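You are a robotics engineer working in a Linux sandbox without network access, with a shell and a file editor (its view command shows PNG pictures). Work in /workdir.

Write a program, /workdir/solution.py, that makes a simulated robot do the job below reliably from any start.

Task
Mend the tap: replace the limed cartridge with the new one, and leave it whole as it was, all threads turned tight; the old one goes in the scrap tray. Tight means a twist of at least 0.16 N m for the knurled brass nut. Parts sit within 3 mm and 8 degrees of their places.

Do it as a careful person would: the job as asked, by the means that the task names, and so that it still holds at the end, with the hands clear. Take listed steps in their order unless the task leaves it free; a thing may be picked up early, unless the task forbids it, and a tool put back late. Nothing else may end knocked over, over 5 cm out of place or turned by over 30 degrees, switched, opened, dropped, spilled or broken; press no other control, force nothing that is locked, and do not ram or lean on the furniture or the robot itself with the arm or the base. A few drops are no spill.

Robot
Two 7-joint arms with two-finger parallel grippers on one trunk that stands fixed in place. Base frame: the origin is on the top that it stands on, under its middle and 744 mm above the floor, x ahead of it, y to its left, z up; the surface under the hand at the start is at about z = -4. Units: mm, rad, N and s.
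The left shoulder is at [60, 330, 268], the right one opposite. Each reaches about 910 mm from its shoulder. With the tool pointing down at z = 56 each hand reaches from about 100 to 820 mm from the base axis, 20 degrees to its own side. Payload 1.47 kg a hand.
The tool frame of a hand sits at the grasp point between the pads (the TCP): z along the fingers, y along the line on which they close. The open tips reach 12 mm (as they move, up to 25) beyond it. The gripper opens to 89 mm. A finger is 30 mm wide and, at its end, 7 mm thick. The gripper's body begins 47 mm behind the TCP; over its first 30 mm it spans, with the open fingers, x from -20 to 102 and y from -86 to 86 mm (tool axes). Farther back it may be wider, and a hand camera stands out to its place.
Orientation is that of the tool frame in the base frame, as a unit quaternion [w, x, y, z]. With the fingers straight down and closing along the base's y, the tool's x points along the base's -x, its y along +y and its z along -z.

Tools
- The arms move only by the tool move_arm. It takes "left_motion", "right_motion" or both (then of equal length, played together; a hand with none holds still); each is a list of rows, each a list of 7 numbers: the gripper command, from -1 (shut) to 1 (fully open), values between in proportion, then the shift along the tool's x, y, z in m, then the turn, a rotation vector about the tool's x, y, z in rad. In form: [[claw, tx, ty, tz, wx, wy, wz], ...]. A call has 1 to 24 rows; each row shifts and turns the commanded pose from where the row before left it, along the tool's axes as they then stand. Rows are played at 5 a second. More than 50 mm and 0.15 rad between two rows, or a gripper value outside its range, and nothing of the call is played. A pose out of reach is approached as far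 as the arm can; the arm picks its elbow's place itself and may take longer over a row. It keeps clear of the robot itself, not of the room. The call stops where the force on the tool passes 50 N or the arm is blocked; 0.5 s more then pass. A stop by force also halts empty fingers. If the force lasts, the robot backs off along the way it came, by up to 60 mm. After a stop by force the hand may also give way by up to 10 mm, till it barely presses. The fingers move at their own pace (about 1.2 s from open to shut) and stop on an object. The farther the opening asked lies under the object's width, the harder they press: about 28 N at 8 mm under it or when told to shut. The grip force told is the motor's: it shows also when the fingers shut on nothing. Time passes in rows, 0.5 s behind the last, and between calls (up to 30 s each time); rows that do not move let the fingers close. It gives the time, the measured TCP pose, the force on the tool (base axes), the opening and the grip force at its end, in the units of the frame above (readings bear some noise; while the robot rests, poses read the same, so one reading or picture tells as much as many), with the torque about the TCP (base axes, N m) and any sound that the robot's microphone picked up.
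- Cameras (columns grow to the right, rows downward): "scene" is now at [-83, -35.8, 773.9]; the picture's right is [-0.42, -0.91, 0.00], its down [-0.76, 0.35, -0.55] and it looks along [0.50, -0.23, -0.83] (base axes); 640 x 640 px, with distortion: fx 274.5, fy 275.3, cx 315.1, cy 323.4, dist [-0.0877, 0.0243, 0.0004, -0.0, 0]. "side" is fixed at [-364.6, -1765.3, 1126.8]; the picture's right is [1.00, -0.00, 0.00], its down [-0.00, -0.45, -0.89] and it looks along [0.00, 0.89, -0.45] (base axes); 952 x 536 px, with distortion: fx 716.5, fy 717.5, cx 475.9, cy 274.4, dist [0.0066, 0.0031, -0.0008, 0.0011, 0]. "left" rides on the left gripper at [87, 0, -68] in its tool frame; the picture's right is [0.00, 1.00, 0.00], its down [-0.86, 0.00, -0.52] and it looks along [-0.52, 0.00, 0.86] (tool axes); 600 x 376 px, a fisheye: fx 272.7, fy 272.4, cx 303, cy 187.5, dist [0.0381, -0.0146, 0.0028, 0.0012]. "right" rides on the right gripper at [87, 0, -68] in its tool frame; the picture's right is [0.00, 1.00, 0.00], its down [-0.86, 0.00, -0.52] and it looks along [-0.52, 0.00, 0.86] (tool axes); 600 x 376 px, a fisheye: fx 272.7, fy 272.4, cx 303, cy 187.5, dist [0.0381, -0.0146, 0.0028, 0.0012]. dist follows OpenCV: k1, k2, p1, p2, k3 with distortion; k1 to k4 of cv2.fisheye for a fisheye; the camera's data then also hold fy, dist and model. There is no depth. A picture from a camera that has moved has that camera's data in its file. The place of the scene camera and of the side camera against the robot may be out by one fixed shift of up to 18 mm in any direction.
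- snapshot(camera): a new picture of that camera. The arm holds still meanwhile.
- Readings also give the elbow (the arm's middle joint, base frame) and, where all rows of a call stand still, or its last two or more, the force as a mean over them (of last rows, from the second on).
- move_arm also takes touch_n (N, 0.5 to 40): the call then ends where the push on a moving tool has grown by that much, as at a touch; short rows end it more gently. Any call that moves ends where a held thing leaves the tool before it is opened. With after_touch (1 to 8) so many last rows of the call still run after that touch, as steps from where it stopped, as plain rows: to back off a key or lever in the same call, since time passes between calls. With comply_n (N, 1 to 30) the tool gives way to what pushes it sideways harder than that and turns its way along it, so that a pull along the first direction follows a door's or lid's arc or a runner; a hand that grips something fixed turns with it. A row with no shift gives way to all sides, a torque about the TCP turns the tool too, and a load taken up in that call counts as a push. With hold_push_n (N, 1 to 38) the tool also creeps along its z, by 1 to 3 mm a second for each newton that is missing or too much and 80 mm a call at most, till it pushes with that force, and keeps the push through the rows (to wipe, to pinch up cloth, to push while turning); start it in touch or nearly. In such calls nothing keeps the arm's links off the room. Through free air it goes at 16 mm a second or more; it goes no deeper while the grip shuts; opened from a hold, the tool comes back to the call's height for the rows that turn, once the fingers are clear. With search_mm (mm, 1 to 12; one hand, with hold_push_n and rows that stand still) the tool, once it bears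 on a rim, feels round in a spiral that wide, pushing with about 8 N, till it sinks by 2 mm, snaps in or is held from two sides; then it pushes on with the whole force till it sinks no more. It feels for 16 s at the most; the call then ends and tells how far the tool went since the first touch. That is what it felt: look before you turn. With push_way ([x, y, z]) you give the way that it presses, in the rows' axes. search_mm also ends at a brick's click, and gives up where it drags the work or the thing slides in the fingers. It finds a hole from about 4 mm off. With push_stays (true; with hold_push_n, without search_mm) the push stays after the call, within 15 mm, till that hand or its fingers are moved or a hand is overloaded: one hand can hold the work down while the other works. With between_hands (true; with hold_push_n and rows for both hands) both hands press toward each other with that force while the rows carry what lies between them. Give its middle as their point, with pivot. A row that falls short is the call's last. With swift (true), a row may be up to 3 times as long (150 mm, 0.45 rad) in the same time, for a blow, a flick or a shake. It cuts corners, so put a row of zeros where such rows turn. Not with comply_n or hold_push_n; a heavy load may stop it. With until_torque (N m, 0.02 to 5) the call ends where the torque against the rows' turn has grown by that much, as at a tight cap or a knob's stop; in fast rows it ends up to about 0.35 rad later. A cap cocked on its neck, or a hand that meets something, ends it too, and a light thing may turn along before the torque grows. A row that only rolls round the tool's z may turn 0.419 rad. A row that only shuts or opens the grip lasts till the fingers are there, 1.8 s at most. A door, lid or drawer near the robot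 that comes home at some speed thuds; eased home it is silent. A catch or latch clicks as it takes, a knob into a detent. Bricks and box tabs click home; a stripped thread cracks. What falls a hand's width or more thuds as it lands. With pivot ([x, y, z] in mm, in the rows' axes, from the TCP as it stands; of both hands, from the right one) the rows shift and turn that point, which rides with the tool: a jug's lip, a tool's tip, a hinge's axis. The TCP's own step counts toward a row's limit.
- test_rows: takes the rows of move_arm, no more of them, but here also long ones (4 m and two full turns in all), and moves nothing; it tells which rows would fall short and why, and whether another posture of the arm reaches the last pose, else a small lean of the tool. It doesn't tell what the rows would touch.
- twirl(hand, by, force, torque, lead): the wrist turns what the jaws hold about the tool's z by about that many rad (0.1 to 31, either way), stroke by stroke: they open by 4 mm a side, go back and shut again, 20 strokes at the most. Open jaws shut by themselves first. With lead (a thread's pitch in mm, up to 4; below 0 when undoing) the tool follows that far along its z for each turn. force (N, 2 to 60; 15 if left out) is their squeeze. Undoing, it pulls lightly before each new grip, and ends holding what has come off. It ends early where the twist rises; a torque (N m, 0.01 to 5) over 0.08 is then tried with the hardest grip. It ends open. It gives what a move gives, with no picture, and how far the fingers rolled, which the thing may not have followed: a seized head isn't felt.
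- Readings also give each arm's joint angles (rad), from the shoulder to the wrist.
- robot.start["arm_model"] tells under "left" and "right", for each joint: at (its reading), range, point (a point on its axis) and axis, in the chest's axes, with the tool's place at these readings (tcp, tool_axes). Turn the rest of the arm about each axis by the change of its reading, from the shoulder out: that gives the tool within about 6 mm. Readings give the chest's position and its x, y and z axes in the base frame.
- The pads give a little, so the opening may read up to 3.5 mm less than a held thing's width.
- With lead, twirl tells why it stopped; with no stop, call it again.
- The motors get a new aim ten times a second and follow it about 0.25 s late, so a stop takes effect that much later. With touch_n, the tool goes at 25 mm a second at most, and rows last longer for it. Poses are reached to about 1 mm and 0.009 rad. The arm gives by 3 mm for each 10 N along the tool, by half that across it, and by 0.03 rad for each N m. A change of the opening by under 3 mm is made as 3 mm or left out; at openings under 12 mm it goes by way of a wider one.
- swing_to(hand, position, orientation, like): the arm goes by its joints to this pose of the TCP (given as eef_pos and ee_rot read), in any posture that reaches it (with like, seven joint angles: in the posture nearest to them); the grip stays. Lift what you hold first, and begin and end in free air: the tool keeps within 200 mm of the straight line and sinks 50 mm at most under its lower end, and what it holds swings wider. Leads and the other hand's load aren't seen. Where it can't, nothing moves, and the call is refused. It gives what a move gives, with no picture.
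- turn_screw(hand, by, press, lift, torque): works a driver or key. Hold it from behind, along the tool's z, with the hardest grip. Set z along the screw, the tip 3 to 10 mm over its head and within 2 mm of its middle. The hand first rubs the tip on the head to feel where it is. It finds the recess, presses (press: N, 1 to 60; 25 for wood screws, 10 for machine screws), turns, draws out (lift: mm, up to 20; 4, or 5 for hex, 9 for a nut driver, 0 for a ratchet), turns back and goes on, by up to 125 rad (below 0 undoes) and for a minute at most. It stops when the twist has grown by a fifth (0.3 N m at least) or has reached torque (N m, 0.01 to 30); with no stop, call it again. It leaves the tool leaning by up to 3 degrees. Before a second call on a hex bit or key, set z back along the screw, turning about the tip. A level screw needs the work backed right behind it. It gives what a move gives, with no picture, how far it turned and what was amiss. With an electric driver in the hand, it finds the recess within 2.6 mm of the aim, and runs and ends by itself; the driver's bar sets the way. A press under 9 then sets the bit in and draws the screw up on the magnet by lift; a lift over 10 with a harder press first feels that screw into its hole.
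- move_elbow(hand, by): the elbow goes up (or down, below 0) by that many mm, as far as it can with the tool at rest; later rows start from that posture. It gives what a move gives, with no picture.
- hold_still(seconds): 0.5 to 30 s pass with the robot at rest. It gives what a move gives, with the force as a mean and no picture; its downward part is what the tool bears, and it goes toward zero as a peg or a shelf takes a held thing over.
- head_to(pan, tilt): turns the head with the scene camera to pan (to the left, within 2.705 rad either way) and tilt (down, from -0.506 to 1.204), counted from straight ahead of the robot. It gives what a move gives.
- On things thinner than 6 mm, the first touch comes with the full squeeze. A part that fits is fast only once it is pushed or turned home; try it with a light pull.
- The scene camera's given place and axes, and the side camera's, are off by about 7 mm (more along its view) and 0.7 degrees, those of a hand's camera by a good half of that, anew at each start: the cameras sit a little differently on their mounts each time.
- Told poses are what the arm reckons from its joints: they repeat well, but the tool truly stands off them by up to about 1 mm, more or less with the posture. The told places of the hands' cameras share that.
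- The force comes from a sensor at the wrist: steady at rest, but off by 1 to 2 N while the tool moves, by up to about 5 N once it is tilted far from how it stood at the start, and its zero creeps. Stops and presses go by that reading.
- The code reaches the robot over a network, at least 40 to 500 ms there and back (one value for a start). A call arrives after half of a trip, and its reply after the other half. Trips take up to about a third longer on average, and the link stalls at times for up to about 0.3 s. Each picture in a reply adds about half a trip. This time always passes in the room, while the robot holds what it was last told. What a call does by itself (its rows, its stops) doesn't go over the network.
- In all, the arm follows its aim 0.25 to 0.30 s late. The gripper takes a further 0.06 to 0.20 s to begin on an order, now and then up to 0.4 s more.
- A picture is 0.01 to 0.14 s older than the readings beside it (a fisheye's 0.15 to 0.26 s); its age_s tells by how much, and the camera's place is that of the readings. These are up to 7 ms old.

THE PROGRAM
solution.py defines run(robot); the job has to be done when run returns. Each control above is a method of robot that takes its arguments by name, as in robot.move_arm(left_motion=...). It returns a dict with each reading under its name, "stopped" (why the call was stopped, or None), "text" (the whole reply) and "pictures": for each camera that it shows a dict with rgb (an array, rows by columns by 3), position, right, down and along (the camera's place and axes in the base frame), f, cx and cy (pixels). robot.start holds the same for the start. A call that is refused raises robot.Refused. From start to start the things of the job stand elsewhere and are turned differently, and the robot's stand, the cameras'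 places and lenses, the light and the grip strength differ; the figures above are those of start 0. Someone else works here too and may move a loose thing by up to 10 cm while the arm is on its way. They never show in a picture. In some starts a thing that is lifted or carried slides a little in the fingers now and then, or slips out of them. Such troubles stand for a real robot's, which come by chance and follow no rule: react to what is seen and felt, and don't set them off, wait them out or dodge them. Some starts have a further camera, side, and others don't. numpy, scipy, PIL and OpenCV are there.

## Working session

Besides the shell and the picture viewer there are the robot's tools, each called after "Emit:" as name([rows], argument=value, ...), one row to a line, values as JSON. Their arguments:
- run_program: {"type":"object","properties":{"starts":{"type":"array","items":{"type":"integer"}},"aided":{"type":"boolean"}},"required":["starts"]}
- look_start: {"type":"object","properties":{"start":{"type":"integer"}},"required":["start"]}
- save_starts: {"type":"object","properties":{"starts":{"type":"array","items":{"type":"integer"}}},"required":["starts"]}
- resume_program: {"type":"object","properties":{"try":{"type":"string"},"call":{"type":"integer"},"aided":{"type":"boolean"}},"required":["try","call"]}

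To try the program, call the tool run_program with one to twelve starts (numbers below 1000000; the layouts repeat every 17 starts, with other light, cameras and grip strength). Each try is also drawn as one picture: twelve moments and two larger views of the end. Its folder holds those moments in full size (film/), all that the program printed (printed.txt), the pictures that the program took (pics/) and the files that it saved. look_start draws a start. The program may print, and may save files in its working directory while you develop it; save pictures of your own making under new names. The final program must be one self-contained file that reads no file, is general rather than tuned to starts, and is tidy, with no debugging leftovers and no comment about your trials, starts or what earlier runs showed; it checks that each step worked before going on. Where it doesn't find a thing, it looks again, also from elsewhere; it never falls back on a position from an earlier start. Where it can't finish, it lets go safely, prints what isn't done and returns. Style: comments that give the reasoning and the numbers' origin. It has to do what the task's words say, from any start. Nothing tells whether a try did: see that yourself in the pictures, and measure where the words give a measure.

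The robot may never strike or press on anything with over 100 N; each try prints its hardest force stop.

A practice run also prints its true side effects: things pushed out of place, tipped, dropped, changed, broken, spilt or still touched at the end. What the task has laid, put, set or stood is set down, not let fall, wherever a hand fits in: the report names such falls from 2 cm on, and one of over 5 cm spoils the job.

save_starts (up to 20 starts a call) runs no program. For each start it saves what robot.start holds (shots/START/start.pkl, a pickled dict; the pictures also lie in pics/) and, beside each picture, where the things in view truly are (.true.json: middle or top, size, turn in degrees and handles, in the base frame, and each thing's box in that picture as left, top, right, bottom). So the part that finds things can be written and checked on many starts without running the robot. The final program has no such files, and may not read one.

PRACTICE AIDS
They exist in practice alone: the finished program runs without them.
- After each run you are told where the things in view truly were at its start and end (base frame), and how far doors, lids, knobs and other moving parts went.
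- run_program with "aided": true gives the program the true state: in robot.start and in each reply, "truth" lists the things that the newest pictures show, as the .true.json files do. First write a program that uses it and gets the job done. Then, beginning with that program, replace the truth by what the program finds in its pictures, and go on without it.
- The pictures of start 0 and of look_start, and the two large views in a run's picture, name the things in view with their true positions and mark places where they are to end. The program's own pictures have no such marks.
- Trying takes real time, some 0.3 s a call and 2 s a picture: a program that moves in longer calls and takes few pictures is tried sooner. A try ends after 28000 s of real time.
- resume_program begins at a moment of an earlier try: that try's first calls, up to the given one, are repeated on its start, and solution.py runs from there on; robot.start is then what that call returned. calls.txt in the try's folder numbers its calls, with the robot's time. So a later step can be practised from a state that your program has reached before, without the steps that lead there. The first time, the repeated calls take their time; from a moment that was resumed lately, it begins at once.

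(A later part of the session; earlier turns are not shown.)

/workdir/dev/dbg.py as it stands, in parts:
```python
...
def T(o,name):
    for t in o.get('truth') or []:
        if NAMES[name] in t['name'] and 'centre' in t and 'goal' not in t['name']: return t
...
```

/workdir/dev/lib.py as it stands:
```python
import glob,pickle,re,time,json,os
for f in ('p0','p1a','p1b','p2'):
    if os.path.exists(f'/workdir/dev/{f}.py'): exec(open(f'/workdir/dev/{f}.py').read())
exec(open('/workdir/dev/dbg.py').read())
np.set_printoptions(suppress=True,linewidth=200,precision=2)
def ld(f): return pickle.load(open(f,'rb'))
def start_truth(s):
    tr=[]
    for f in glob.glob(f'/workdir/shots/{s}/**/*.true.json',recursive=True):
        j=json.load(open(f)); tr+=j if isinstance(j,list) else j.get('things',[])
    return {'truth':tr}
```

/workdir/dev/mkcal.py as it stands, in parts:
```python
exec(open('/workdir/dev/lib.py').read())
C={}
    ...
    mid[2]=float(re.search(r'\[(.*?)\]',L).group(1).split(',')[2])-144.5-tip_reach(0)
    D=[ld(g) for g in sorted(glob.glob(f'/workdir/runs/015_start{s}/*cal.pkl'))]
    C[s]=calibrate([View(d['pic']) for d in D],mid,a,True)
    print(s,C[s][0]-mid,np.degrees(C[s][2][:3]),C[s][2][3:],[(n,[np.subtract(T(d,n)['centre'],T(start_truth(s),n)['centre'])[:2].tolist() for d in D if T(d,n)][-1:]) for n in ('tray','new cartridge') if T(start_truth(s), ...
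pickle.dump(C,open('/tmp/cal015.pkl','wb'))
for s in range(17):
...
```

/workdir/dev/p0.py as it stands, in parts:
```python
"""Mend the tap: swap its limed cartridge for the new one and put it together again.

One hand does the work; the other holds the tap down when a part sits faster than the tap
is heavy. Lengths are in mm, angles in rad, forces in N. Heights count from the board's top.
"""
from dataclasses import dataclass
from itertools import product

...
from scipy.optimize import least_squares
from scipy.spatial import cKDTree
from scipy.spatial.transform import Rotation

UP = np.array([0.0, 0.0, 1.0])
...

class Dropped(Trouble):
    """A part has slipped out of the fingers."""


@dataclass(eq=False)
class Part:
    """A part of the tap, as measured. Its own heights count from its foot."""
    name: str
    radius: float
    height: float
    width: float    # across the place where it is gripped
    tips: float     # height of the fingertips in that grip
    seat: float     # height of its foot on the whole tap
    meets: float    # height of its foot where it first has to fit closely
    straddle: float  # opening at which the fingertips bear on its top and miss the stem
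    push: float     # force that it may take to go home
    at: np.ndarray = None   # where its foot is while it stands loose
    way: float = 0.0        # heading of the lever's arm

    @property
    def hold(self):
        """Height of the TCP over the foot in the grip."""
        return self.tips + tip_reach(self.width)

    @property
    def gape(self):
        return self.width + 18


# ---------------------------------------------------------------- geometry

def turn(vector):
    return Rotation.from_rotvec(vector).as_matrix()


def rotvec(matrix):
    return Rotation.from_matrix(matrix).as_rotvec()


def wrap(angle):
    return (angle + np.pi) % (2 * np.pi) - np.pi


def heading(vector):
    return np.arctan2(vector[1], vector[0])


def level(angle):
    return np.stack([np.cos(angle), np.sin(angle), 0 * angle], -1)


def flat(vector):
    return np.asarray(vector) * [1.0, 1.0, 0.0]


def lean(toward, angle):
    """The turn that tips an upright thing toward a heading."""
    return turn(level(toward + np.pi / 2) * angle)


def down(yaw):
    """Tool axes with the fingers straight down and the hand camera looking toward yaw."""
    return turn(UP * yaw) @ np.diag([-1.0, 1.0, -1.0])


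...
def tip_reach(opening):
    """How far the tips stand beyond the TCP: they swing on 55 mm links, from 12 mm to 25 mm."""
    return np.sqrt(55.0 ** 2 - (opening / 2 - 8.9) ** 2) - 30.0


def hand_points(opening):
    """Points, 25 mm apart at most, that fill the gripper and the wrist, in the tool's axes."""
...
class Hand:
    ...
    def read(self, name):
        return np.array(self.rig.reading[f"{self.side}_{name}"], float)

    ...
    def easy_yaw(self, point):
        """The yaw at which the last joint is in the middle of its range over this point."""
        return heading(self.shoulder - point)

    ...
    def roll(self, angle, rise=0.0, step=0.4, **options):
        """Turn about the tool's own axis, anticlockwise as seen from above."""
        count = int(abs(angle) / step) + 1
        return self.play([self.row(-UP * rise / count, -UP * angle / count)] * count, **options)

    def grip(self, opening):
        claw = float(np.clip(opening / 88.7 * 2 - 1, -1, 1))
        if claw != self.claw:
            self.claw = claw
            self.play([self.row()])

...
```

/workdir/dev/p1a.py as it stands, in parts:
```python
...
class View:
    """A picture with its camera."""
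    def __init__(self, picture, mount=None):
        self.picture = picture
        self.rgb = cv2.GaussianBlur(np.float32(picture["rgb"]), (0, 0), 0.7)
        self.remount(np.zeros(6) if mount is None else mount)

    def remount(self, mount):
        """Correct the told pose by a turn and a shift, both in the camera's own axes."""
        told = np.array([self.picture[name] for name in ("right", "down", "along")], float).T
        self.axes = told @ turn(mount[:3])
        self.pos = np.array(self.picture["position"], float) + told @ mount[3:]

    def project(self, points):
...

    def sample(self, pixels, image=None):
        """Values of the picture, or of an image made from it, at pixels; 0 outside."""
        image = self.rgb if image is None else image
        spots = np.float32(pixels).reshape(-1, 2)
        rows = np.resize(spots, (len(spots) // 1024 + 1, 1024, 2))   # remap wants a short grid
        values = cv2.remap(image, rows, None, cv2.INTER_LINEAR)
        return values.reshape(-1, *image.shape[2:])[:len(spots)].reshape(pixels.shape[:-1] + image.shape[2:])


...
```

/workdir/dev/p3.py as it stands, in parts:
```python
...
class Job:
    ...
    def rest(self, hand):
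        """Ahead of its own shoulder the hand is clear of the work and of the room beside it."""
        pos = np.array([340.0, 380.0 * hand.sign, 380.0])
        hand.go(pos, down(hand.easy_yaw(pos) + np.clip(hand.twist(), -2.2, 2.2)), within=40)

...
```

View /tmp/a.png

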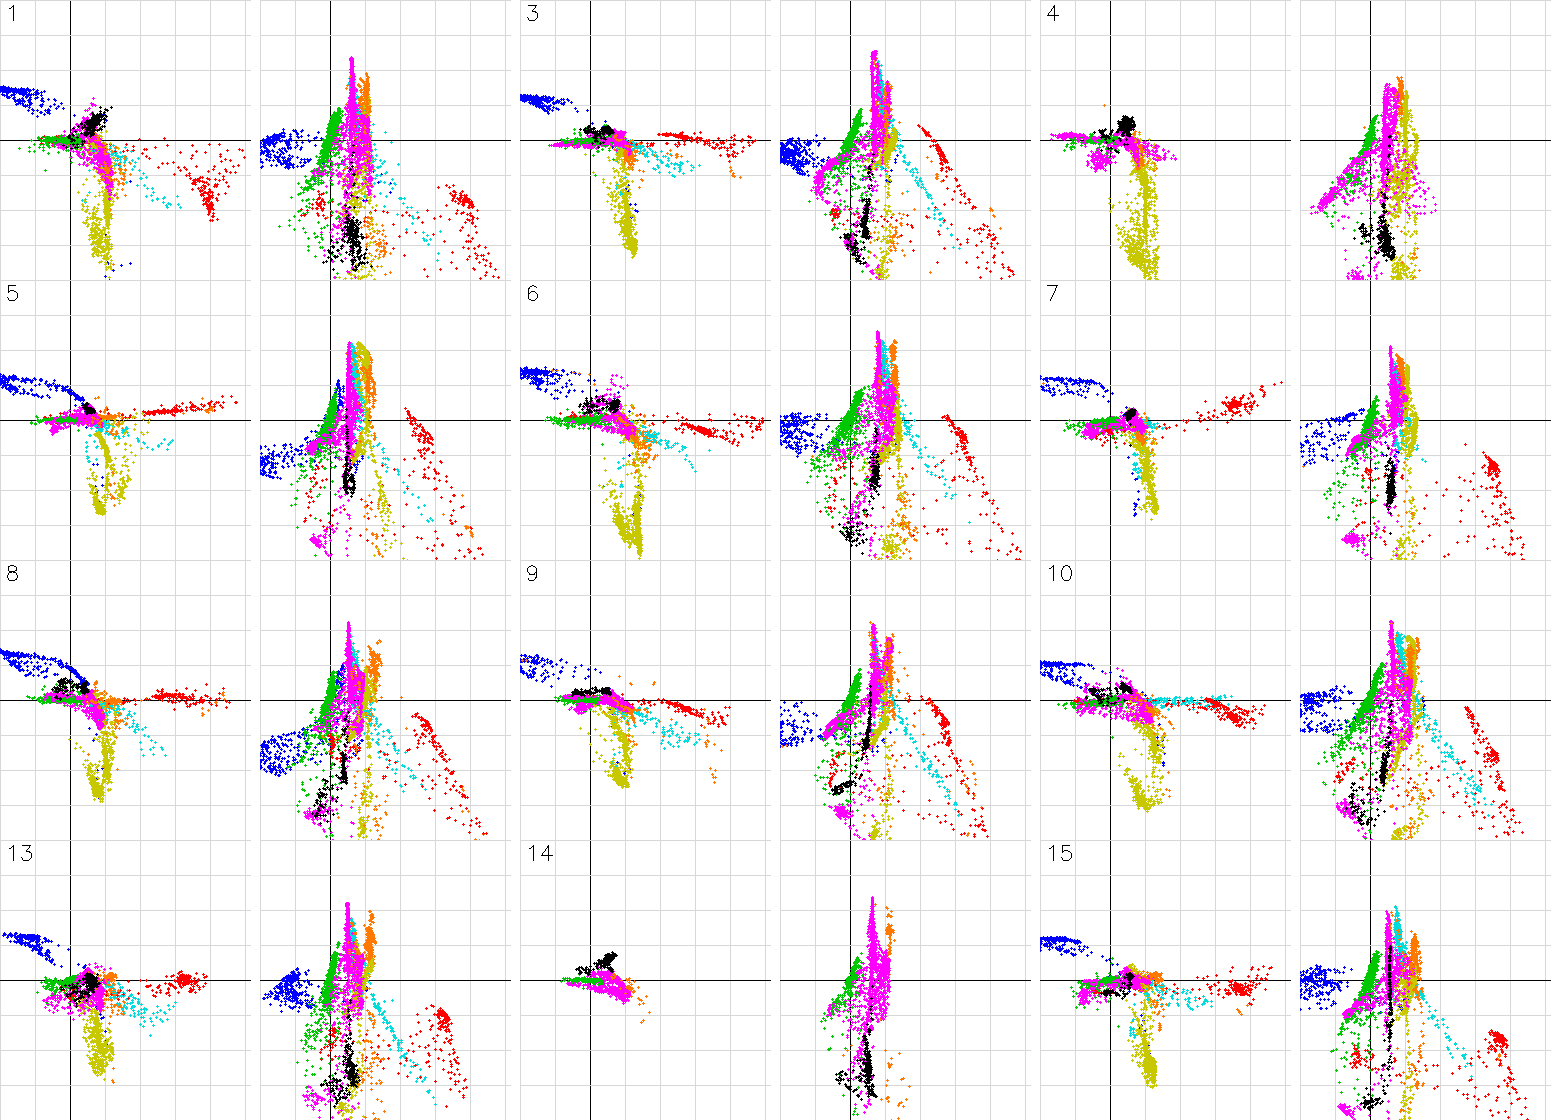

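```bash
cd /workdir; cat > dev/p1b.py <<'E'
# ---------------------------------------------------------------- finding things

def ramp(value, none, full):
    return np.clip((value - none) / (full - none), 0, 1)


def tint_map(rgb, tint):
    """How well, from 0 to 1, each pixel fits a colour. Ratios of channels outlast light and shade."""
    red, green, blue = np.moveaxis(np.log((rgb + 8) / 84), -1, 0)   # the mat's green is about 0
    warm, cold = red - green, blue - green                          # the mat's are -0.3 and -0.05
    return np.float32(np.prod({
        "red": [ramp(warm, 0.45, 0.75)],
        "blue": [ramp(cold, 0.12, 0.3), ramp(cold - warm, 0.4, 0.7)],
        "brass": [ramp(cold, -0.25, -0.6), ramp(warm, -0.2, -0.05), ramp(warm, 0.8, 0.55)],
        "black": [ramp(warm - 0.3 * green, -0.2, -0.03), ramp(green, 0.35, -0.1), ramp(warm, 0.5, 0.3)],
        "chrome": [ramp(abs(warm), 0.2, 0.1), ramp(abs(cold), 0.4, 0.25), ramp(green, -0.8, -0.4)],
        "lime": [ramp(warm, -0.15, -0.02), ramp(warm, 0.8, 0.5), ramp(green, -0.7, -0.3)],
    }[tint], axis=0))


def circle(radius):
    """A circle as a polygon with sides of about 5 mm."""
    count = max(int(1.25 * radius), 12)
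    return level(np.arange(count) * 2 * np.pi / count) * radius


def oblong(start, end, half_width):
    return np.array([[start, -half_width, 0], [end, -half_width, 0],
                     [end, half_width, 0], [start, half_width, 0]], float)


class Shape:
    """The edges of a thing made of upright prisms (outline, low, high), with holes (radius, height).

    An edge is kept as points, each with its direction and the two faces that meet there.
    """

    def __init__(self, prisms, holes=()):
        edges = []

        def add(start, end, face, other_face, out):
            count = max(round(norm(end - start) / 6), 1)
            edges.extend((start + (end - start) * (step + 0.5) / count, end - start, face, other_face, out)
                         for step in range(count))

        for outline, low, high in prisms:
            ends = np.roll(outline, -1, axis=0)
            walls = unit(np.cross(ends - outline, UP))
            for start, end, wall, last_wall in zip(outline, ends, walls, np.roll(walls, 1, axis=0)):
                add(start + UP * low, end + UP * low, wall, -UP, wall - UP)
                add(start + UP * high, end + UP * high, wall, UP, wall + UP)
                add(start + UP * low, start + UP * high, wall, last_wall, wall + last_wall)
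        for radius, height in holes:
            face, rim = (UP if height else -UP), circle(radius)
            for start, end in zip(rim, np.roll(rim, -1, axis=0)):
                add(start + UP * height, end + UP * height, face, 0 * face, -start)
        self.points, self.along, self.face, self.other_face, self.out = map(np.array, zip(*edges))
        self.sharp = np.sum(self.face * self.other_face, axis=1) < 0.5
        self.middle = self.points.mean(axis=0)

    def edges_seen(self, view, feet, axes):
        """The edge points that show at each pose: its number, pixel, way out, and if on the outline."""
        eye = np.einsum("nij,ni->nj", axes, view.pos - feet)
        one, other = (eye @ face.T > np.sum(face * self.points, axis=1) for face in (self.face, self.other_face))
        pose, edge = np.nonzero((one != other) | (one & self.sharp))
        out = unit(np.cross(self.along[edge], eye[pose] - self.points[edge]))
        out *= np.sign(np.sum(out * self.out[edge], axis=1, keepdims=True))
        pixels, beside = (view.project(feet[pose] + np.einsum("nij,nj->ni", axes[pose], points))
                          for points in (self.points[edge], self.points[edge] + out))
        return pose, pixels, unit(beside - pixels), (one != other)[pose, edge]


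def likeness(view, thing, feet, axes, blur):
    """How well a thing at each pose explains the picture, from about 0.1 (not at all) to 0.9.

    Half of it is for contrast across its edges, half for having its colour inside its outline only.
    """
    pose, pixels, out, outline = thing.shape.edges_seen(view, feet, axes)
    step = norm(view.sample(pixels - out * blur) - view.sample(pixels + out * blur), axis=1)
    inside, outside = (view.sample(pixels + out * side * (blur + 1.5), view.tint(thing.tint)) for side in (-1, 1))
    seen = view.shows(pixels)

    def mean(values, chosen):
        return np.bincount(pose, values * chosen * seen) / np.bincount(pose, chosen)

    return (mean(step / (step + 25), np.ones(len(pose))) + mean(inside - outside, outline)) / 2


def fit(views, thing, rest, middle, spread, floor=None):
    """The likeliest pose near a guess, as (likeness, foot, axes), by ever closer random tries.

    The thing is turned like rest but for its heading. The spread is that of x, y, z and heading;
    if a floor is given, the thing lies on that.
    """
    shape, dice = thing.shape, np.random.default_rng(0)
    rise = -((shape.points - shape.middle) @ rest[2]).min()
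    tries = [*middle, 0] + dice.uniform(-1, 1, (400, 4)) * spread
    for scatter in (4, 2.5, 1.5, 1, 0.6, 0.3, 0.15, 0):
        if floor:
            tries[:, 2] = floor(tries[:, :3]) + rise
        axes = turn(tries[:, 3:] * UP) @ rest
        feet = tries[:, :3] - axes @ shape.middle
        merit = np.mean([likeness(view, thing, feet, axes, 1 + scatter / 2) for view in views], axis=0)
        best = tries[np.argsort(-merit)[:10]]
        steps = dice.normal(size=(80, 4)) * np.minimum(spread, scatter * np.array([1, 1, 1, 0.05]))
        tries = np.vstack([best, np.repeat(best, 8, axis=0) + steps])
    return merit.max(), feet[merit.argmax()], axes[merit.argmax()]


def patches(view, thing, around, reach, count):
    """The places within reach of a point where the picture has the most of the thing's colour."""
    cell = 4.0
    ticks = np.arange(-reach, reach + 1, cell)
    grid = around + ticks[:, None, None] * [1, 0, 0] + ticks[:, None] * [0, 1, 0]
    pixels = view.project(grid)
    colour = np.float32(view.sample(pixels, view.tint(thing.tint)) * view.shows(pixels))
    size = int(2 * thing.radius / cell) | 1
    merit = cv2.blur(colour, (size, size)) - cv2.blur(colour, (2 * size + 1, 2 * size + 1))
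    for _ in range(count):
        if merit.max() > 0.05:
            place = grid[np.unravel_index(merit.argmax(), merit.shape)]
            merit[norm(grid - place, axis=2) < thing.radius + 15] = 0
            yield place


E
python - <<'E'
s=open('dev/p1a.py').read()
s=s.replace("""        self.remount(np.zeros(6) if mount is None else mount)
""","""        self.tints = {}
        self.remount(np.zeros(6) if mount is None else mount)
""")
s=s.replace("""    def sample(self""","""    def shows(self, pixels):
        \"\"\"Which pixels lie well inside the picture, and inside the fisheye's round field.\"\"\"
        half = np.array(self.rgb.shape[1::-1]) / 2
        return np.all(abs(pixels - half) < half - 5, axis=-1) & (norm(pixels - half, axis=-1) < half[0] - 10)

    def tint(self, name):
        if name not in self.tints:
            self.tints[name] = tint_map(self.rgb, name)
        return self.tints[name]

    def sample(self""")
open('dev/p1a.py','w').write(s)
s=open('dev/p0.py').read()
s=s.replace("""def wrap(angle):""","""def unit(vector):
    return vector / (norm(vector, axis=-1, keepdims=True) + 1e-9)


def wrap(angle):""")
open('dev/p0.py','w').write(s)
E
cat > /tmp/d1.py <<'E'
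exec(open('/workdir/dev/lib.py').read())
from types import SimpleNamespace as NS
C=ld('/tmp/cal015.pkl')
cart=Shape([(circle(15),0,34),(circle(9),34,54),(circle(5),54,78.4)])
P={'new cartridge':NS(shape=cart,tint='blue',radius=15,h=78.4),
'ring':NS(shape=Shape([(circle(14.5),0,11)],[(9.5,0),(9.5,11)]),tint='red',radius=14.5,h=11),
'nut':NS(shape=Shape([(circle(23.5),0,36)],[(18.5,0),(11,36)]),tint='brass',radius=23.5,h=36),
'cover':NS(shape=Shape([(circle(28),0,42)],[(25,0),(11,44)]),tint='chrome',radius=28,h=44),
'lever':NS(shape=Shape([(circle(16),0,25),(oblong(14,75,10),14,23)]),tint='black',radius=16,h=25),
'limed cartridge':NS(shape=cart,tint='lime',radius=15,h=78.4),
'tray':NS(shape=Shape([(oblong(-55,55,55),0,25)]),tint='red',radius=55,h=25)}
def draw(v,th,foot,axes,half=60,sc=2.5):
    _,px,out,ol=th.shape.edges_seen(v,foot[None],axes[None]); c=np.int32(np.clip(px.mean(0),half,[600-half,376-half]))-half
    i=cv2.resize(np.ascontiguousarray(v.picture['rgb'][c[1]:c[1]+2*half,c[0]:c[0]+2*half,::-1]),None,fx=sc,fy=sc,interpolation=cv2.INTER_CUBIC)
    for p,o in zip(px,ol): cv2.circle(i,tuple(np.int32((p-c+.5)*sc)),1,(0,255,255) if o else (255,255,0),-1)
    return np.ascontiguousarray(i[::-1,::-1])
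def true_foot(d,n,z):
    t=T(d,n); c=flat(t['centre'])+UP*z
    if n=='lever': c=c-level(np.radians(t['yaw']-90))*(29.5+(2 if t['tilt']>8 else 0))
    return c
if __name__=='__main__':
  ims=[]
  for n,th in P.items():
    o=[]
    for s in C:
        mid,f,mo,_=C[s]
        fs=sorted(glob.glob(f'runs/015_start{s}/*'+{'tray':'tray','limed cartridge':'parked_limed'}.get(n,'find_'+n.split()[0])+'.pkl'))
        if not fs: continue
        d=ld(fs[-1]); v=View(d['pic'],mo); z=mid[2]+4*(n[:2]=='li'); c=true_foot(d,n,z); t=time.time()
        R=[fit([v],th,rest,p,[14,14,0,np.pi*(n in('lever','tray'))],lambda p:z) for p in patches(v,th,c+UP*th.shape.middle[2],200,5) for rest in [np.eye(3)]+[lean(0,.23)]*(n=='lever')]
        good=max([r for r in R if norm(r[1]-c)<8]+[(0,c,np.eye(3))],key=lambda r:r[0]); bad=max([r[0] for r in R if norm(r[1]-c)>=8]+[0])
        o.append(f'{s}: {good[0]:.2f}/{bad:.2f} {(good[1]-c)[:2].round(1)}'+(f" {np.degrees(wrap(heading(good[2][:,0])-np.radians(T(d,n)['yaw']-90))):.1f} t{T(d,n)['tilt']}/{np.degrees(np.arccos(good[2][2,2])):.0f}" if n=='lever' else ''))
        if s in (3,7,8): ims.append(draw(v,th,*good[1:],*((100,1.25) if n in('tray','limed cartridge') else (50,2.5))))
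    print(n,round(time.time()-t,1),'; '.join(o))
  cv2.imwrite('/tmp/a.png',np.hstack([np.vstack(ims[r:r+3]) for r in range(0,len(ims),3)]))
E
python /tmp/d1.py
```

```text
new cartridge 0.0 1: 0.45/0.00 [-0.8  0.3]; 3: 0.35/0.00 [0.9 0.3]; 5: 0.44/0.00 [-0.7 -0.1]; 6: 0.36/0.00 [1.7 0.4]; 7: 0.43/0.00 [-0.5 -0.6]; 8: 0.41/0.00 [-0.3  0.4]; 9: 0.39/0.00 [-0.3  0.5]; 10: 0.35/0.00 [-2.7 -2.7]; 13: 0.36/0.00 [-4.1  0.2]; 15: 0.36/0.00 [0.6 0.8]
ring 0.1 1: 0.77/0.28 [ 1.6 -0.4]; 3: 0.71/0.00 [ 0.1 -1.3]; 5: 0.77/0.26 [ 0.1 -0.5]; 6: 0.76/0.21 [ 1.  -0.1]; 7: 0.77/0.00 [ 0.  -0.8]; 8: 0.78/0.34 [ 0.1 -1.2]; 9: 0.75/0.39 [ 1.6 -1.9]; 10: 0.74/0.00 [-0.6  0.3]; 13: 0.74/0.00 [ 0.3 -0.7]; 15: 0.76/0.32 [ 0.9 -0.3]
nut 0.1 1: 0.56/0.25 [0.7 0.4]; 3: 0.55/0.18 [-0. -0.]; 5: 0.50/0.12 [-0.5 -0.1]; 6: 0.53/0.27 [-0.2  0.5]; 7: 0.60/0.29 [-0.8 -1.6]; 8: 0.52/0.26 [-0.8 -0.2]; 9: 0.49/0.24 [-0.6 -1.1]; 10: 0.56/0.19 [ 0.2 -0.8]; 13: 0.61/0.22 [-0.1 -0.7]; 15: 0.66/0.31 [ 0.  -0.2]
cover 0.2 3: 0.00/0.31 [0. 0.]; 5: 0.36/0.36 [ 1.4 -1. ]; 6: 0.51/0.24 [ 0.5 -0.3]; 7: 0.44/0.27 [-0.9 -1.2]; 8: 0.51/0.26 [0.6 0.6]; 9: 0.33/0.24 [ 0.5 -0.3]; 10: 0.44/0.32 [0.2 0.2]; 13: 0.44/0.33 [0.5 0.5]; 15: 0.39/0.21 [0.1 0.6]
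lever 0.3 3: 0.41/0.42 [ 0.1 -0.3] 2.3 t13/13; 5: 0.50/0.41 [ 0.2 -1.1] -0.2 t13/13; 6: 0.45/0.43 [-0.3  0.1] 2.4 t13/13; 7: 0.34/0.32 [ 0.2 -3. ] -175.7 t13/0; 8: 0.41/0.45 [-0.1  0.3] -3.2 t13/13; 9: 0.47/0.33 [ 0.3 -1.3] -0.0 t13/13; 10: 0.42/0.45 [-1.6 -0.9] -3.7 t13/13; 13: 0.51/0.37 [-0.5 -0. ] 0.2 t13/13; 15: 0.52/0.36 [-0.1 -1. ] -0.6 t13/13
limed cartridge 0.2 1: 0.59/0.31 [ 1.3 -1.5]; 3: 0.49/0.25 [-0.3  0.1]; 5: 0.57/0.31 [ 0.7 -0.1]; 6: 0.51/0.26 [0.1 0.4]; 7: 0.62/0.30 [-0.7 -0.7]; 8: 0.46/0.25 [-0.  -0.7]; 9: 0.50/0.22 [ 0.1 -1.3]; 10: 0.53/0.31 [-0.7 -0.3]; 13: 0.54/0.32 [ 0.6 -1. ]; 15: 0.54/0.25 [-0.7 -1. ]
tray 0.2 1: 0.66/0.30 [-1.9 -0.1]; 3: 0.60/0.20 [-0.1 -0.1]; 5: 0.63/0.26 [-1.4 -1.4]; 6: 0.66/0.28 [0.8 0.5]; 7: 0.72/0.30 [ 0.4 -1.6]; 8: 0.70/0.27 [-2.1 -1.1]; 9: 0.66/0.26 [ 1.  -0.7]; 10: 0.67/0.29 [-2.6  0.9]; 13: 0.65/0.26 [-1.4  0.1]; 15: 0.61/0.23 [-0.6  0.1]
```

View /tmp/a.png

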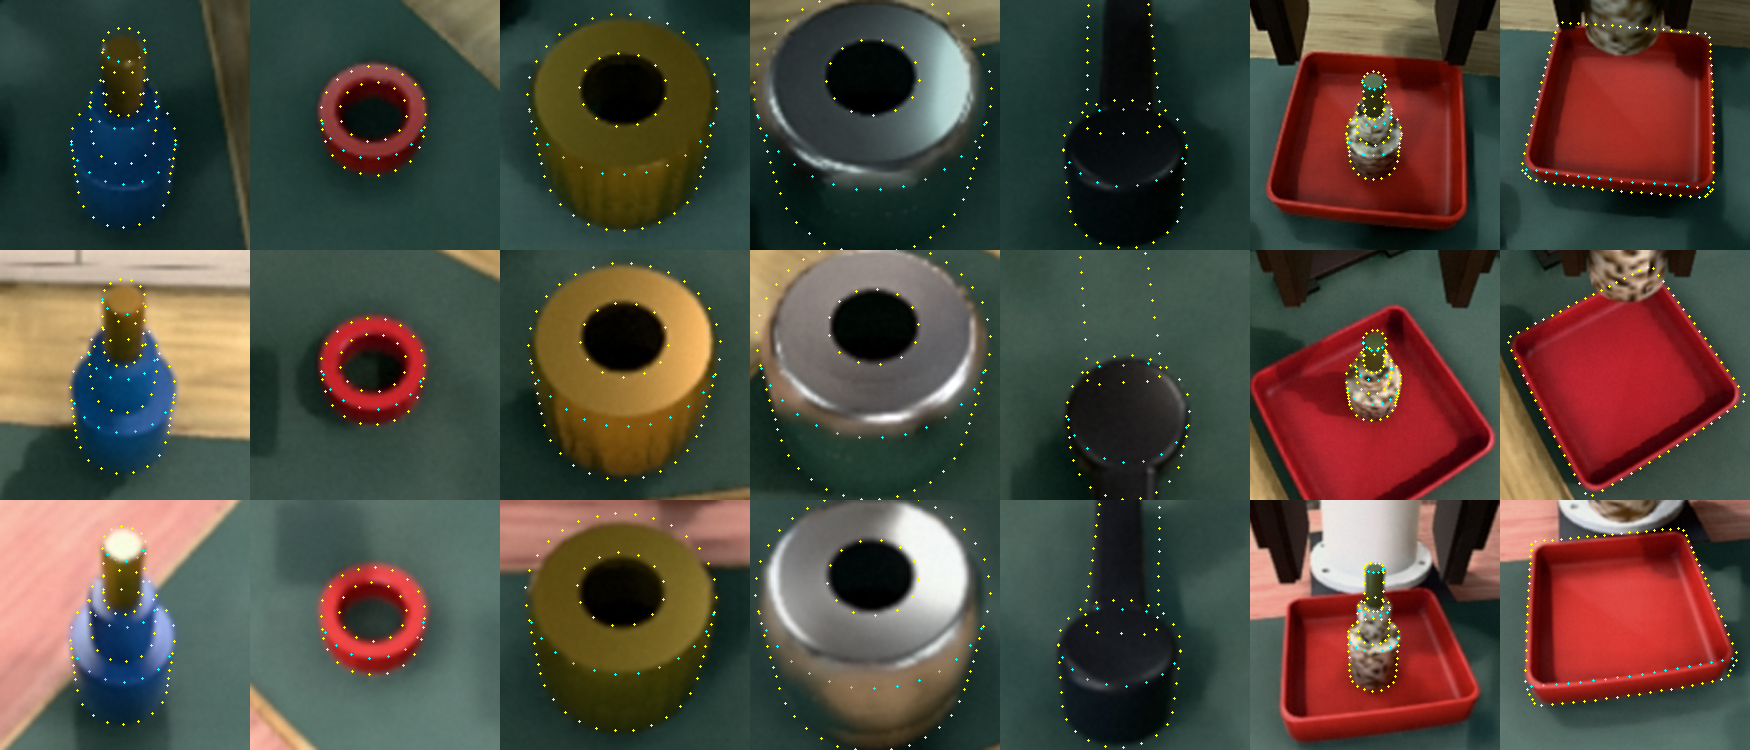

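```bash
cd /workdir; python - <<'E'
s=open('dev/p1b.py').read()
s=s.replace("""        edges = []

        def add""","""        edges, self.solids = [], []

        def add""")
s=s.replace("""            for start, end, wall, last_wall in""","""            self.solids.append((np.vstack([walls, UP, -UP]), np.r_[np.sum(walls * outline, axis=1), high, -low]))
            for start, end, wall, last_wall in""")
a=s.index("        out = unit(np.cross(self.along"); b=s.index("def likeness")
s=s[:a]+'''        out = unit(np.cross(self.along[edge], eye[pose] - self.points[edge]))
        out *= np.sign(np.sum(out * self.out[edge], axis=1, keepdims=True))
        # Where one prism stands before or behind another, a ray just beside the edge hits the thing.
        for normals, limits in self.solids if len(self.solids) > 1 else ():
            beside = self.points[edge] + 1.5 * out
            pace = (eye[pose] - beside) @ normals.T + 1e-9
            crossing = (limits - beside @ normals.T) / pace
            free = np.where(pace < 0, crossing, -9).max(axis=1) > np.where(pace > 0, crossing, 9).min(axis=1)
            pose, edge, out = pose[free], edge[free], out[free]
        pixels, beside = (view.project(feet[pose] + np.einsum("nij,nj->ni", axes[pose], points))
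                          for points in (self.points[edge], self.points[edge] + out))
        return pose, pixels, unit(beside - pixels), (one != other)[pose, edge]


'''+s[b:]
s=s.replace('''"chrome": [ramp(abs(warm), 0.2, 0.1), ramp(abs(cold), 0.4, 0.25), ramp(green, -0.8, -0.4)],''','''"chrome": [ramp(np.maximum(warm, 0.3 * green - 0.3), -0.2, -0.1), ramp(warm, 0.25, 0.12),
                   ramp(abs(cold), 0.4, 0.25), ramp(green, -0.8, -0.4)],''')
s=s.replace("""    count = max(int(1.25 * radius), 12)
    return level(np.arange(count) * 2 * np.pi / count) * radius""","""    return level(np.arange(24) * np.pi / 12) * radius""").replace('''    """A circle as a polygon with sides of about 5 mm."""\n''','')
open('dev/p1b.py','w').write(s)
E
cat > /tmp/d2.py <<'E'
__name__='x'; exec(open('/tmp/d1.py').read())
import sys
M={'lever':([16,25,75,8,14,24.5,.23],lambda q:Shape([(circle(q[0]),0,q[1]),(oblong(10,q[2],q[3]),q[4],q[5])])),
'nut':([23,35.5,11],lambda q:Shape([(circle(q[0]),0,q[1])],[(18.5,0),(q[2],q[1])])),
'cover':([27,42,11],lambda q:Shape([(circle(q[0]),0,q[1])],[(25,0),(q[2],44)])),
'ring':([14.5,11,9.5],lambda q:Shape([(circle(q[0]),0,q[1])],[(q[2],0),(q[2],q[1])]))}
for n in sys.argv[1:]:
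    th=P[n]; q,mk=M[n]; q=np.array(q,float); th.shape=mk(q); S=[]
    for s in C:
        mid,f,mo,_=C[s]
        for g in sorted(glob.glob(f'runs/015_start{s}/*find_{n}.pkl'))[-1:]+glob.glob(f'runs/015_start{s}/*parked_{n}.pkl')+(sorted(glob.glob(f'runs/015_start{s}/*cal.pkl'))[1::2] if n=='lever' else []):
            d=ld(g); v=View(d['pic'],mo); t=T(d,n)
            z=mid[2]+119.5*('cal' in g); c=true_foot(d,n,z); rest=turn(UP*np.radians(t['yaw']-90))@lean(0,.23*(t['tilt']>6))
            r=fit([v],th,rest,c+rest@th.shape.middle,[4,4,0,.1*(n=='lever')],lambda p:z); S.append([v,z,r])
    def tot(q):
        th.shape=mk(q); G=np.array(list(product(np.linspace(-1,1,5),np.linspace(-1,1,5),[0])))
        return np.mean([likeness(v,th,r[1]+G,np.repeat(r[2][None],25,0),1).max() for v,z,r in S])
    for it in range(2):
        for k in range(min(len(q),6)):
            ds=np.array([-2,-1,-.5,0,.5,1,2]); sc=[tot(q+np.eye(len(q))[k]*d) for d in ds]; q[k]+=ds[np.argmax(sc)]
            if it: print(k,np.round(np.array(sc)*100,1))
        th.shape=mk(q)
        for e in S: e[2]=fit([e[0]],th,e[2][2],e[2][1]+e[2][2]@th.shape.middle,[3,3,0,.1*(n=='lever')],lambda p:e[1])
        print(n,q,np.round([e[2][0] for e in S],2))
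E
python /tmp/d2.py lever > /tmp/o1 & python /tmp/d2.py nut cover ring; wait; cat /tmp/o1
```

```text
nut [22.5 35.5  9. ] [0.76 0.39 0.65 0.49 0.64 0.5  0.71 0.69 0.65 0.72 0.62 0.64 0.61 0.7  0.65 0.71 0.55 0.6  0.35 0.72 0.62]
0 [41.9 54.6 59.4 61.7 60.5 56.8 42.7]
1 [59.6 60.9 61.3 61.7 61.3 61.  59.4]
2 [51.7 58.1 60.2 61.7 62.  61.  54.3]
nut [22.5 35.5  9.5] [0.78 0.39 0.65 0.51 0.63 0.49 0.7  0.69 0.65 0.72 0.64 0.66 0.61 0.7  0.66 0.71 0.55 0.62 0.36 0.72 0.62]
cover [25.  42.5 10. ] [0.52 0.44 0.44 0.56 0.63 0.58 0.55 0.6  0.62 0.59 0.6  0.48 0.61 0.59 0.67 0.5  0.67 0.5  0.5  0.6  0.59]
0 [50.6 54.7 55.9 56.3 55.6 55.1 54.2]
1 [53.2 55.2 55.9 56.3 56.2 56.  54.8]
2 [40.9 50.  54.6 56.3 55.5 52.4 40.8]
cover [25.  42.5 10. ] [0.52 0.44 0.44 0.56 0.63 0.58 0.55 0.6  0.62 0.59 0.6  0.48 0.61 0.59 0.67 0.5  0.67 0.5  0.5  0.6  0.59]
ring [14.5 11.   9. ] [0.75 0.7  0.69 0.54 0.74 0.7  0.73 0.68 0.74 0.63 0.75 0.7  0.73 0.44 0.72 0.7  0.72 0.64 0.74 0.67]
0 [49.3 62.3 67.4 68.6 67.6 64.5 47.8]
1 [67.9 68.4 68.4 68.6 68.2 67.9 66.7]
2 [65.3 67.2 68.3 68.6 67.1 65.  58.2]
ring [14.5 11.   9. ] [0.75 0.7  0.69 0.54 0.74 0.7  0.73 0.68 0.74 0.63 0.75 0.7  0.73 0.44 0.72 0.7  0.72 0.64 0.74 0.67]
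lever [15.5  24.5  73.    7.5  16.   24.    0.23] [0.71 0.71 0.54 0.69 0.64 0.59 0.57 0.64 0.69 0.64 0.75 0.75 0.66 0.57 0.68 0.67 0.56 0.57 0.69 0.65 0.62 0.72 0.67 0.68 0.75 0.52 0.66 0.64 0.62 0.58 0.64 0.62 0.64 0.51 0.68 0.57 0.66 0.54 0.62
 0.53 0.61 0.73 0.71 0.6  0.59]
0 [49.4 58.4 62.1 63.7 62.1 58.1 48.4]
1 [62.9 63.7 63.8 63.7 63.2 62.3 59.9]
2 [62.2 63.1 63.5 63.8 64.  63.9 62.9]
3 [47.3 57.7 62.1 64.  63.7 60.6 50.4]
4 [63.6 64.  64.  64.  64.  63.9 63.5]
5 [62.7 63.8 64.  64.  63.8 63.2 61. ]
lever [15.5  24.   73.5   7.5  16.   23.5   0.23] [0.71 0.72 0.54 0.7  0.65 0.61 0.57 0.65 0.7  0.65 0.76 0.75 0.66 0.58 0.69 0.67 0.58 0.58 0.68 0.64 0.63 0.72 0.69 0.69 0.75 0.53 0.66 0.63 0.62 0.55 0.65 0.63 0.65 0.54 0.69 0.57 0.66 0.53 0.63
 0.52 0.63 0.74 0.71 0.6  0.6 ]
```

```bash
cd /workdir; mkdir -p dev/old; cp dev/p0.py dev/p2.py dev/p3.py dev/stub.py dev/old/; python - <<'E'
s=open('dev/p0.py').read()
a=s.index('class Dropped'); b=s.index('# ---------------------------------------------------------------- geometry')
s=s[:a]+s[b:]
s=s.replace("from scipy.spatial import cKDTree\n","")
s=s.replace("from dataclasses import dataclass\n","from dataclasses import dataclass, field\n")
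s=s[s.index('from dataclasses'):]
s='''"""Mend the tap: swap its limed cartridge for the new one and put it together again.

The hand that reaches the board best does all the work. Its camera, calibrated on the rim of the
board's mat, finds loose things; the tap's axis, the seats and the nut's tightness are felt.
Lengths are in mm, angles in rad, forces in N. Heights on the tap count from the board's top.
"""
'''+s
open('dev/p0.py','w').write(s)

s=open('dev/p1b.py').read()
a=s.index('def likeness')
s=s[:a]+'''@dataclass(eq=False)
class Thing:
    """The tray or a part of the tap, as measured. Its own heights count from its foot."""
    name: str
    shape: Shape
    tint: str
    rests: list          # the ways in which it can lie, each but for its heading
    radius: float
    height: float
    width: float = 0     # across the place where it is gripped
    tips: float = 0      # height of the fingertips in that grip
    seat: float = 0      # height of its foot on the whole tap
    meets: float = 0     # height of its foot where it first has to fit closely
    straddle: float = 0  # opening at which the fingertips bear on its top and miss the stem
    push: float = 0      # force that it may take to go home
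    at: np.ndarray = None                                  # where its foot was last known to be
    axes: np.ndarray = field(default_factory=lambda: np.eye(3))   # z up its axis, x along an arm

    @property
    def hold(self):
        """Height of the TCP over the foot in the grip."""
        return self.tips + tip_reach(self.width)

    @property
    def gape(self):
        return self.width + 18

    @property
    def way(self):
        return heading(self.axes[:, 0])

    @property
    def middle(self):
        return self.at + self.axes @ self.shape.middle

    @property
    def points(self):
        return self.at + self.shape.points @ self.axes.T


'''+s[a:]
open('dev/p1b.py','w').write(s)
E
cat > dev/p2.py <<'E'
# ---------------------------------------------------------------- the bench

STEM_TOP = 138.4     # the highest point of the tap without its lever
TIPPED = 0.23        # a loose lever tips by this much, onto the end of its arm
WAYS = np.vstack([circle(1), UP])


def bounds(points):
    """A convex block around points and under them, as how far they reach along each of WAYS."""
    return (points @ WAYS.T).max(axis=0)


class Bench:
    """Where things are, and where that leaves room for the hand."""

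    def __init__(self):
        self.tap = None       # the tap's axis at the board's top
        self.facing = None    # heading from the spout's mouth to the tap and on to the leaflet
        upright, on_side, inverted = (turn([angle, 0, 0]) for angle in (0, np.pi / 2, np.pi))
        any_way = [upright, on_side, inverted]
        cartridge = Shape([(circle(15), 0, 34), (circle(9), 34, 54), (circle(5), 54, 78)])
        self.lever = Thing("lever", Shape([(circle(15.5), 0, 24.5), (oblong(10, 74, 7.7), 14.5, 23.5)]), "black",
                           [upright, lean(0, TIPPED), lean(0, 0.11) @ on_side, lean(0, 0.11) @ on_side.T, inverted],
                           16, 25, width=32, tips=2.5, seat=119.5, meets=STEM_TOP, push=44)
        self.cover = Thing("cover", Shape([(circle(25.5), 0, 43)], [(10, 44), (24, 0)]), "chrome", any_way,
                           28, 44, width=56, tips=10, seat=70, meets=109, straddle=28, push=36)
        self.nut = Thing("nut", Shape([(circle(22.5), 0, 35.5)], [(9.5, 35.5), (18.5, 0)]), "brass", any_way,
                         23.5, 36, width=47, tips=5, seat=73, meets=105, straddle=28)
        self.ring = Thing("ring", Shape([(circle(14.5), 0, 11)], [(9, 11), (9, 0)]), "red", any_way[:2],
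                          14.5, 11, width=29, tips=1.2, seat=94, meets=114, straddle=22, push=5)
        self.limed = Thing("limed cartridge", cartridge, "lime", any_way[:2],
                           15, 78.4, width=30, tips=15, seat=60, meets=84)
        self.new = Thing("new cartridge", cartridge, "blue", any_way[:2],
                         15, 78.4, width=18, tips=35.5, seat=60, meets=84, push=25)
        self.tray = Thing("scrap tray", Shape([(oblong(-54, 54, 54), 0, 25)]), "red", [upright], 55, 25)
        self.things = [self.lever, self.cover, self.nut, self.ring, self.limed, self.new, self.tray]

    @property
    def axes(self):
        return turn(UP * self.facing)

    def place(self, local):
        """The point that lies so far behind the tap, to its left and over the board."""
        return self.tap + np.asarray(local) @ self.axes.T

    def local(self, points):
        return (points - self.tap) @ self.axes

    def on_tap(self, point):
        return norm(flat(point - self.tap)) < 15 and point[2] > self.tap[2] + 50

    def in_tray(self, points):
        return abs((points - self.tray.at) @ self.tray.axes)[..., :2].max(axis=-1) < 52

    def floor(self, points, thing):
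        """Height of what a thing would lie on at these points: table, board, tap plate or tray."""
        back, left, _ = self.local(points).T
        # A thing on the table has its middle well outside the board, so 8 mm are allowed for error.
        height = np.where((abs(left) < 308) & (abs(back - TAP_OFF) < 138), 0, -12)
        height = self.tap[2] + np.where(np.maximum(abs(back), abs(left)) < 52, 8, height)
        if thing is self.tray or self.tray.at is None:
            return height
        return np.where(self.in_tray(points), self.tray.at[2] + 4, height)

    def blocks(self, skip):
        """All that stands about, but for one thing."""
        solids = [circle(80) + [60, y, 330] for y in (-330, 330)] + [circle(70) + UP * 900]   # the robot
        solids += map(self.place, (circle(29) + UP * STEM_TOP,           # the tap
                                   oblong(-102, 0, 12) + UP * 62,        # its spout
                                   circle(15) + [-25, 260, 14],          # a small block on the board
                                   oblong(-60, 60, 60) + UP * 8))        # the tap's plate in its stops
        solids += [thing.points for thing in self.things
                   if thing is not skip and thing.at is not None and not self.on_tap(thing.at)]
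        return np.array([bounds(points) for points in solids])

    def room(self, points, blocks):
        """Least distance of points from blocks and from the leaflet.

        That stands 155 mm or more behind the tap, leans back and is 255 mm high.
        """
        back, _, up = self.local(points).T
        return min(((points @ WAYS.T)[:, None] - blocks).max(axis=2).min(),
                   np.maximum(0.9 * (150 + 0.45 * up - back), up - 255).min())

    def yaw_room(self, hand, part, foot):
        """The yaws that the wrist allows for gripping a part at a place, and the room at each."""
        yaws = hand.easy_yaw(foot) + np.arange(-11, 12) * np.pi / 16
        points, blocks = hand_points(part.gape), self.blocks(part)
        return yaws, np.array([self.room(foot + UP * part.hold + points @ down(yaw).T, blocks) for yaw in yaws])

    def sightings(self, views, thing, places, rests):
        """Poses (likeness, foot, axes) of a loose thing near places, the likeliest first."""
        found, blocks = [], self.blocks(thing)
        for place, rest in product(places, rests):
            round_from_above = thing not in (self.lever, self.tray) and abs(rest[2, 2]) > 0.9
            merit, foot, axes = fit(views, thing, rest, place, [16, 16, 0, 0 if round_from_above else np.pi],
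                                    lambda points: self.floor(points, thing))
            middle = foot + axes @ thing.shape.middle
            # Neither inside another thing nor one of the leaflet's pictures.
            if (WAYS @ middle - blocks).max(axis=1).min() > 0 and self.local(middle)[0] < 185:
                found.append((merit, foot, axes))
        return sorted(found, key=lambda pose: -pose[0])

    def sighting_on_tap(self, views, part):
        """The likeliest pose of a part anywhere between its seat and the top of the stem."""
        play = (part.meets - part.seat) / 2
        spread = [25, 25, play + 5, np.pi] if part is self.lever else [3, 3, play + 5, 0]
        return fit(views, part, np.eye(3), self.tap + UP * (part.seat + play + part.shape.middle[2]), spread)


E
python - <<'E'
s=open('/workdir/dev/p1b.py').read()
print(s[s.index('self.middle ='):][:80])
E
cat > /tmp/d3.py <<'E'
exec(open('/workdir/dev/lib.py').read())
C=ld('/tmp/cal015.pkl'); B=Bench()
print([(t.name,len(t.shape.points),t.shape.middle) for t in B.things], len(hand_points(50)))
for s in C:
    mid,f,mo,_=C[s]; B.tap=mid; B.facing=f
    V=[View(ld(g)['pic'],mo) for g in sorted(glob.glob(f'runs/015_start{s}/*cal.pkl'))]; t=time.time()
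    m,p,R=B.sighting_on_tap(V,B.lever)
    L=[np.array(eval(re.search(r'\[(.*?)\]',l).group(0)))[:2] for l in open(f'runs/015_start{s}/printed.txt') if l.startswith('off')]
    print(s,round(m,2),'z',round(p[2]-mid[2],1),'way',np.degrees(wrap(heading(R[:,0])-f-np.pi)).round(1),'mat-lever',(mid-level(f)*10-p)[:2],'felt-lever',*[l-p[:2] for l in L[1:]],round(time.time()-t,1))
E
python /tmp/d3.py
```

```text
self.middle = self.points.mean(axis=0)

    def edges_seen(self, view, feet, axe
[('lever', 208, array([12.92, -0.  , 14.33])), ('cover', 264, array([-0.  , -0.  , 21.59])), ('nut', 240, array([-0.  ,  0.  , 17.75])), ('ring', 144, array([-0. , -0. ,  5.5])), ('limed cartridge', 456, array([-0.  ,  0.  , 39.58])), ('new cartridge', 456, array([-0.  ,  0.  , 39.58])), ('scrap tray', 160, array([ 0. ,  0. , 12.5]))] 496
1 0.58 z 118.4 way 0.2 mat-lever [0.24 0.11] felt-lever [-0.7   0.03] [-1.1  -0.07] [-0.7   0.33] [-1.   -0.97] 0.3
3 0.51 z 119.5 way -1.1 mat-lever [1.64 0.1 ] felt-lever [ 1.9  -0.32] [ 1.   -0.02] [ 1.   -0.42] [1.9  0.18] 0.3
4 0.61 z 118.9 way 0.7 mat-lever [ 0.66 -0.47] felt-lever [ 1.54 -0.84] [-0.06 -1.54] [-0.36 -0.34] 0.3
5 0.6 z 118.8 way 0.5 mat-lever [ 0.51 -0.46] felt-lever [-1.15 -0.27] [-1.05 -1.47] [-1.35 -0.37] [-0.25 -0.07] 0.3
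6 0.56 z 119.4 way -0.5 mat-lever [0.94 1.29] felt-lever [-0.33  0.61] [-1.53  2.31] [-1.13  0.71] [-1.03  2.01] 0.3
7 0.34 z 118.6 way 166.8 mat-lever [0.63 0.22] felt-lever [-0.43  1.13] [-0.33  0.83] [-0.23  1.03] [-0.13  1.33] 0.2
8 0.57 z 118.3 way 0.4 mat-lever [0.25 0.42] felt-lever [-0.54 -1.34] [-0.14 -0.04] [-0.04 -0.74] [ 0.26 -0.64] 0.3
9 0.55 z 118.7 way 1.0 mat-lever [ 0.68 -0.46] felt-lever [-1.56 -0.27] [-1.06 -0.87] [-0.26 -1.27] [-0.56  0.13] 0.2
10 0.54 z 118.3 way -0.3 mat-lever [-0.89  0.86] felt-lever [0.75 0.21] [-0.45  0.01] [-0.95 -0.29] [-0.05  0.41] 0.3
13 0.53 z 118.5 way -0.0 mat-lever [-0.04  0.81] felt-lever [0.75 0.8 ] [ 0.15 -0.6 ] [0.05 0.2 ] [ 0.15 -0.  ] 0.2
14 0.57 z 120.0 way -0.2 mat-lever [-0.63 -0.26] felt-lever [0.61 0.79] [0.01 0.39] 0.3
15 0.56 z 118.9 way -0.1 mat-lever [ 0.38 -0.39] felt-lever [-0.25  0.99] [ 0.15 -0.71] [ 1.05 -0.31] [ 0.65 -0.31] 0.2
```

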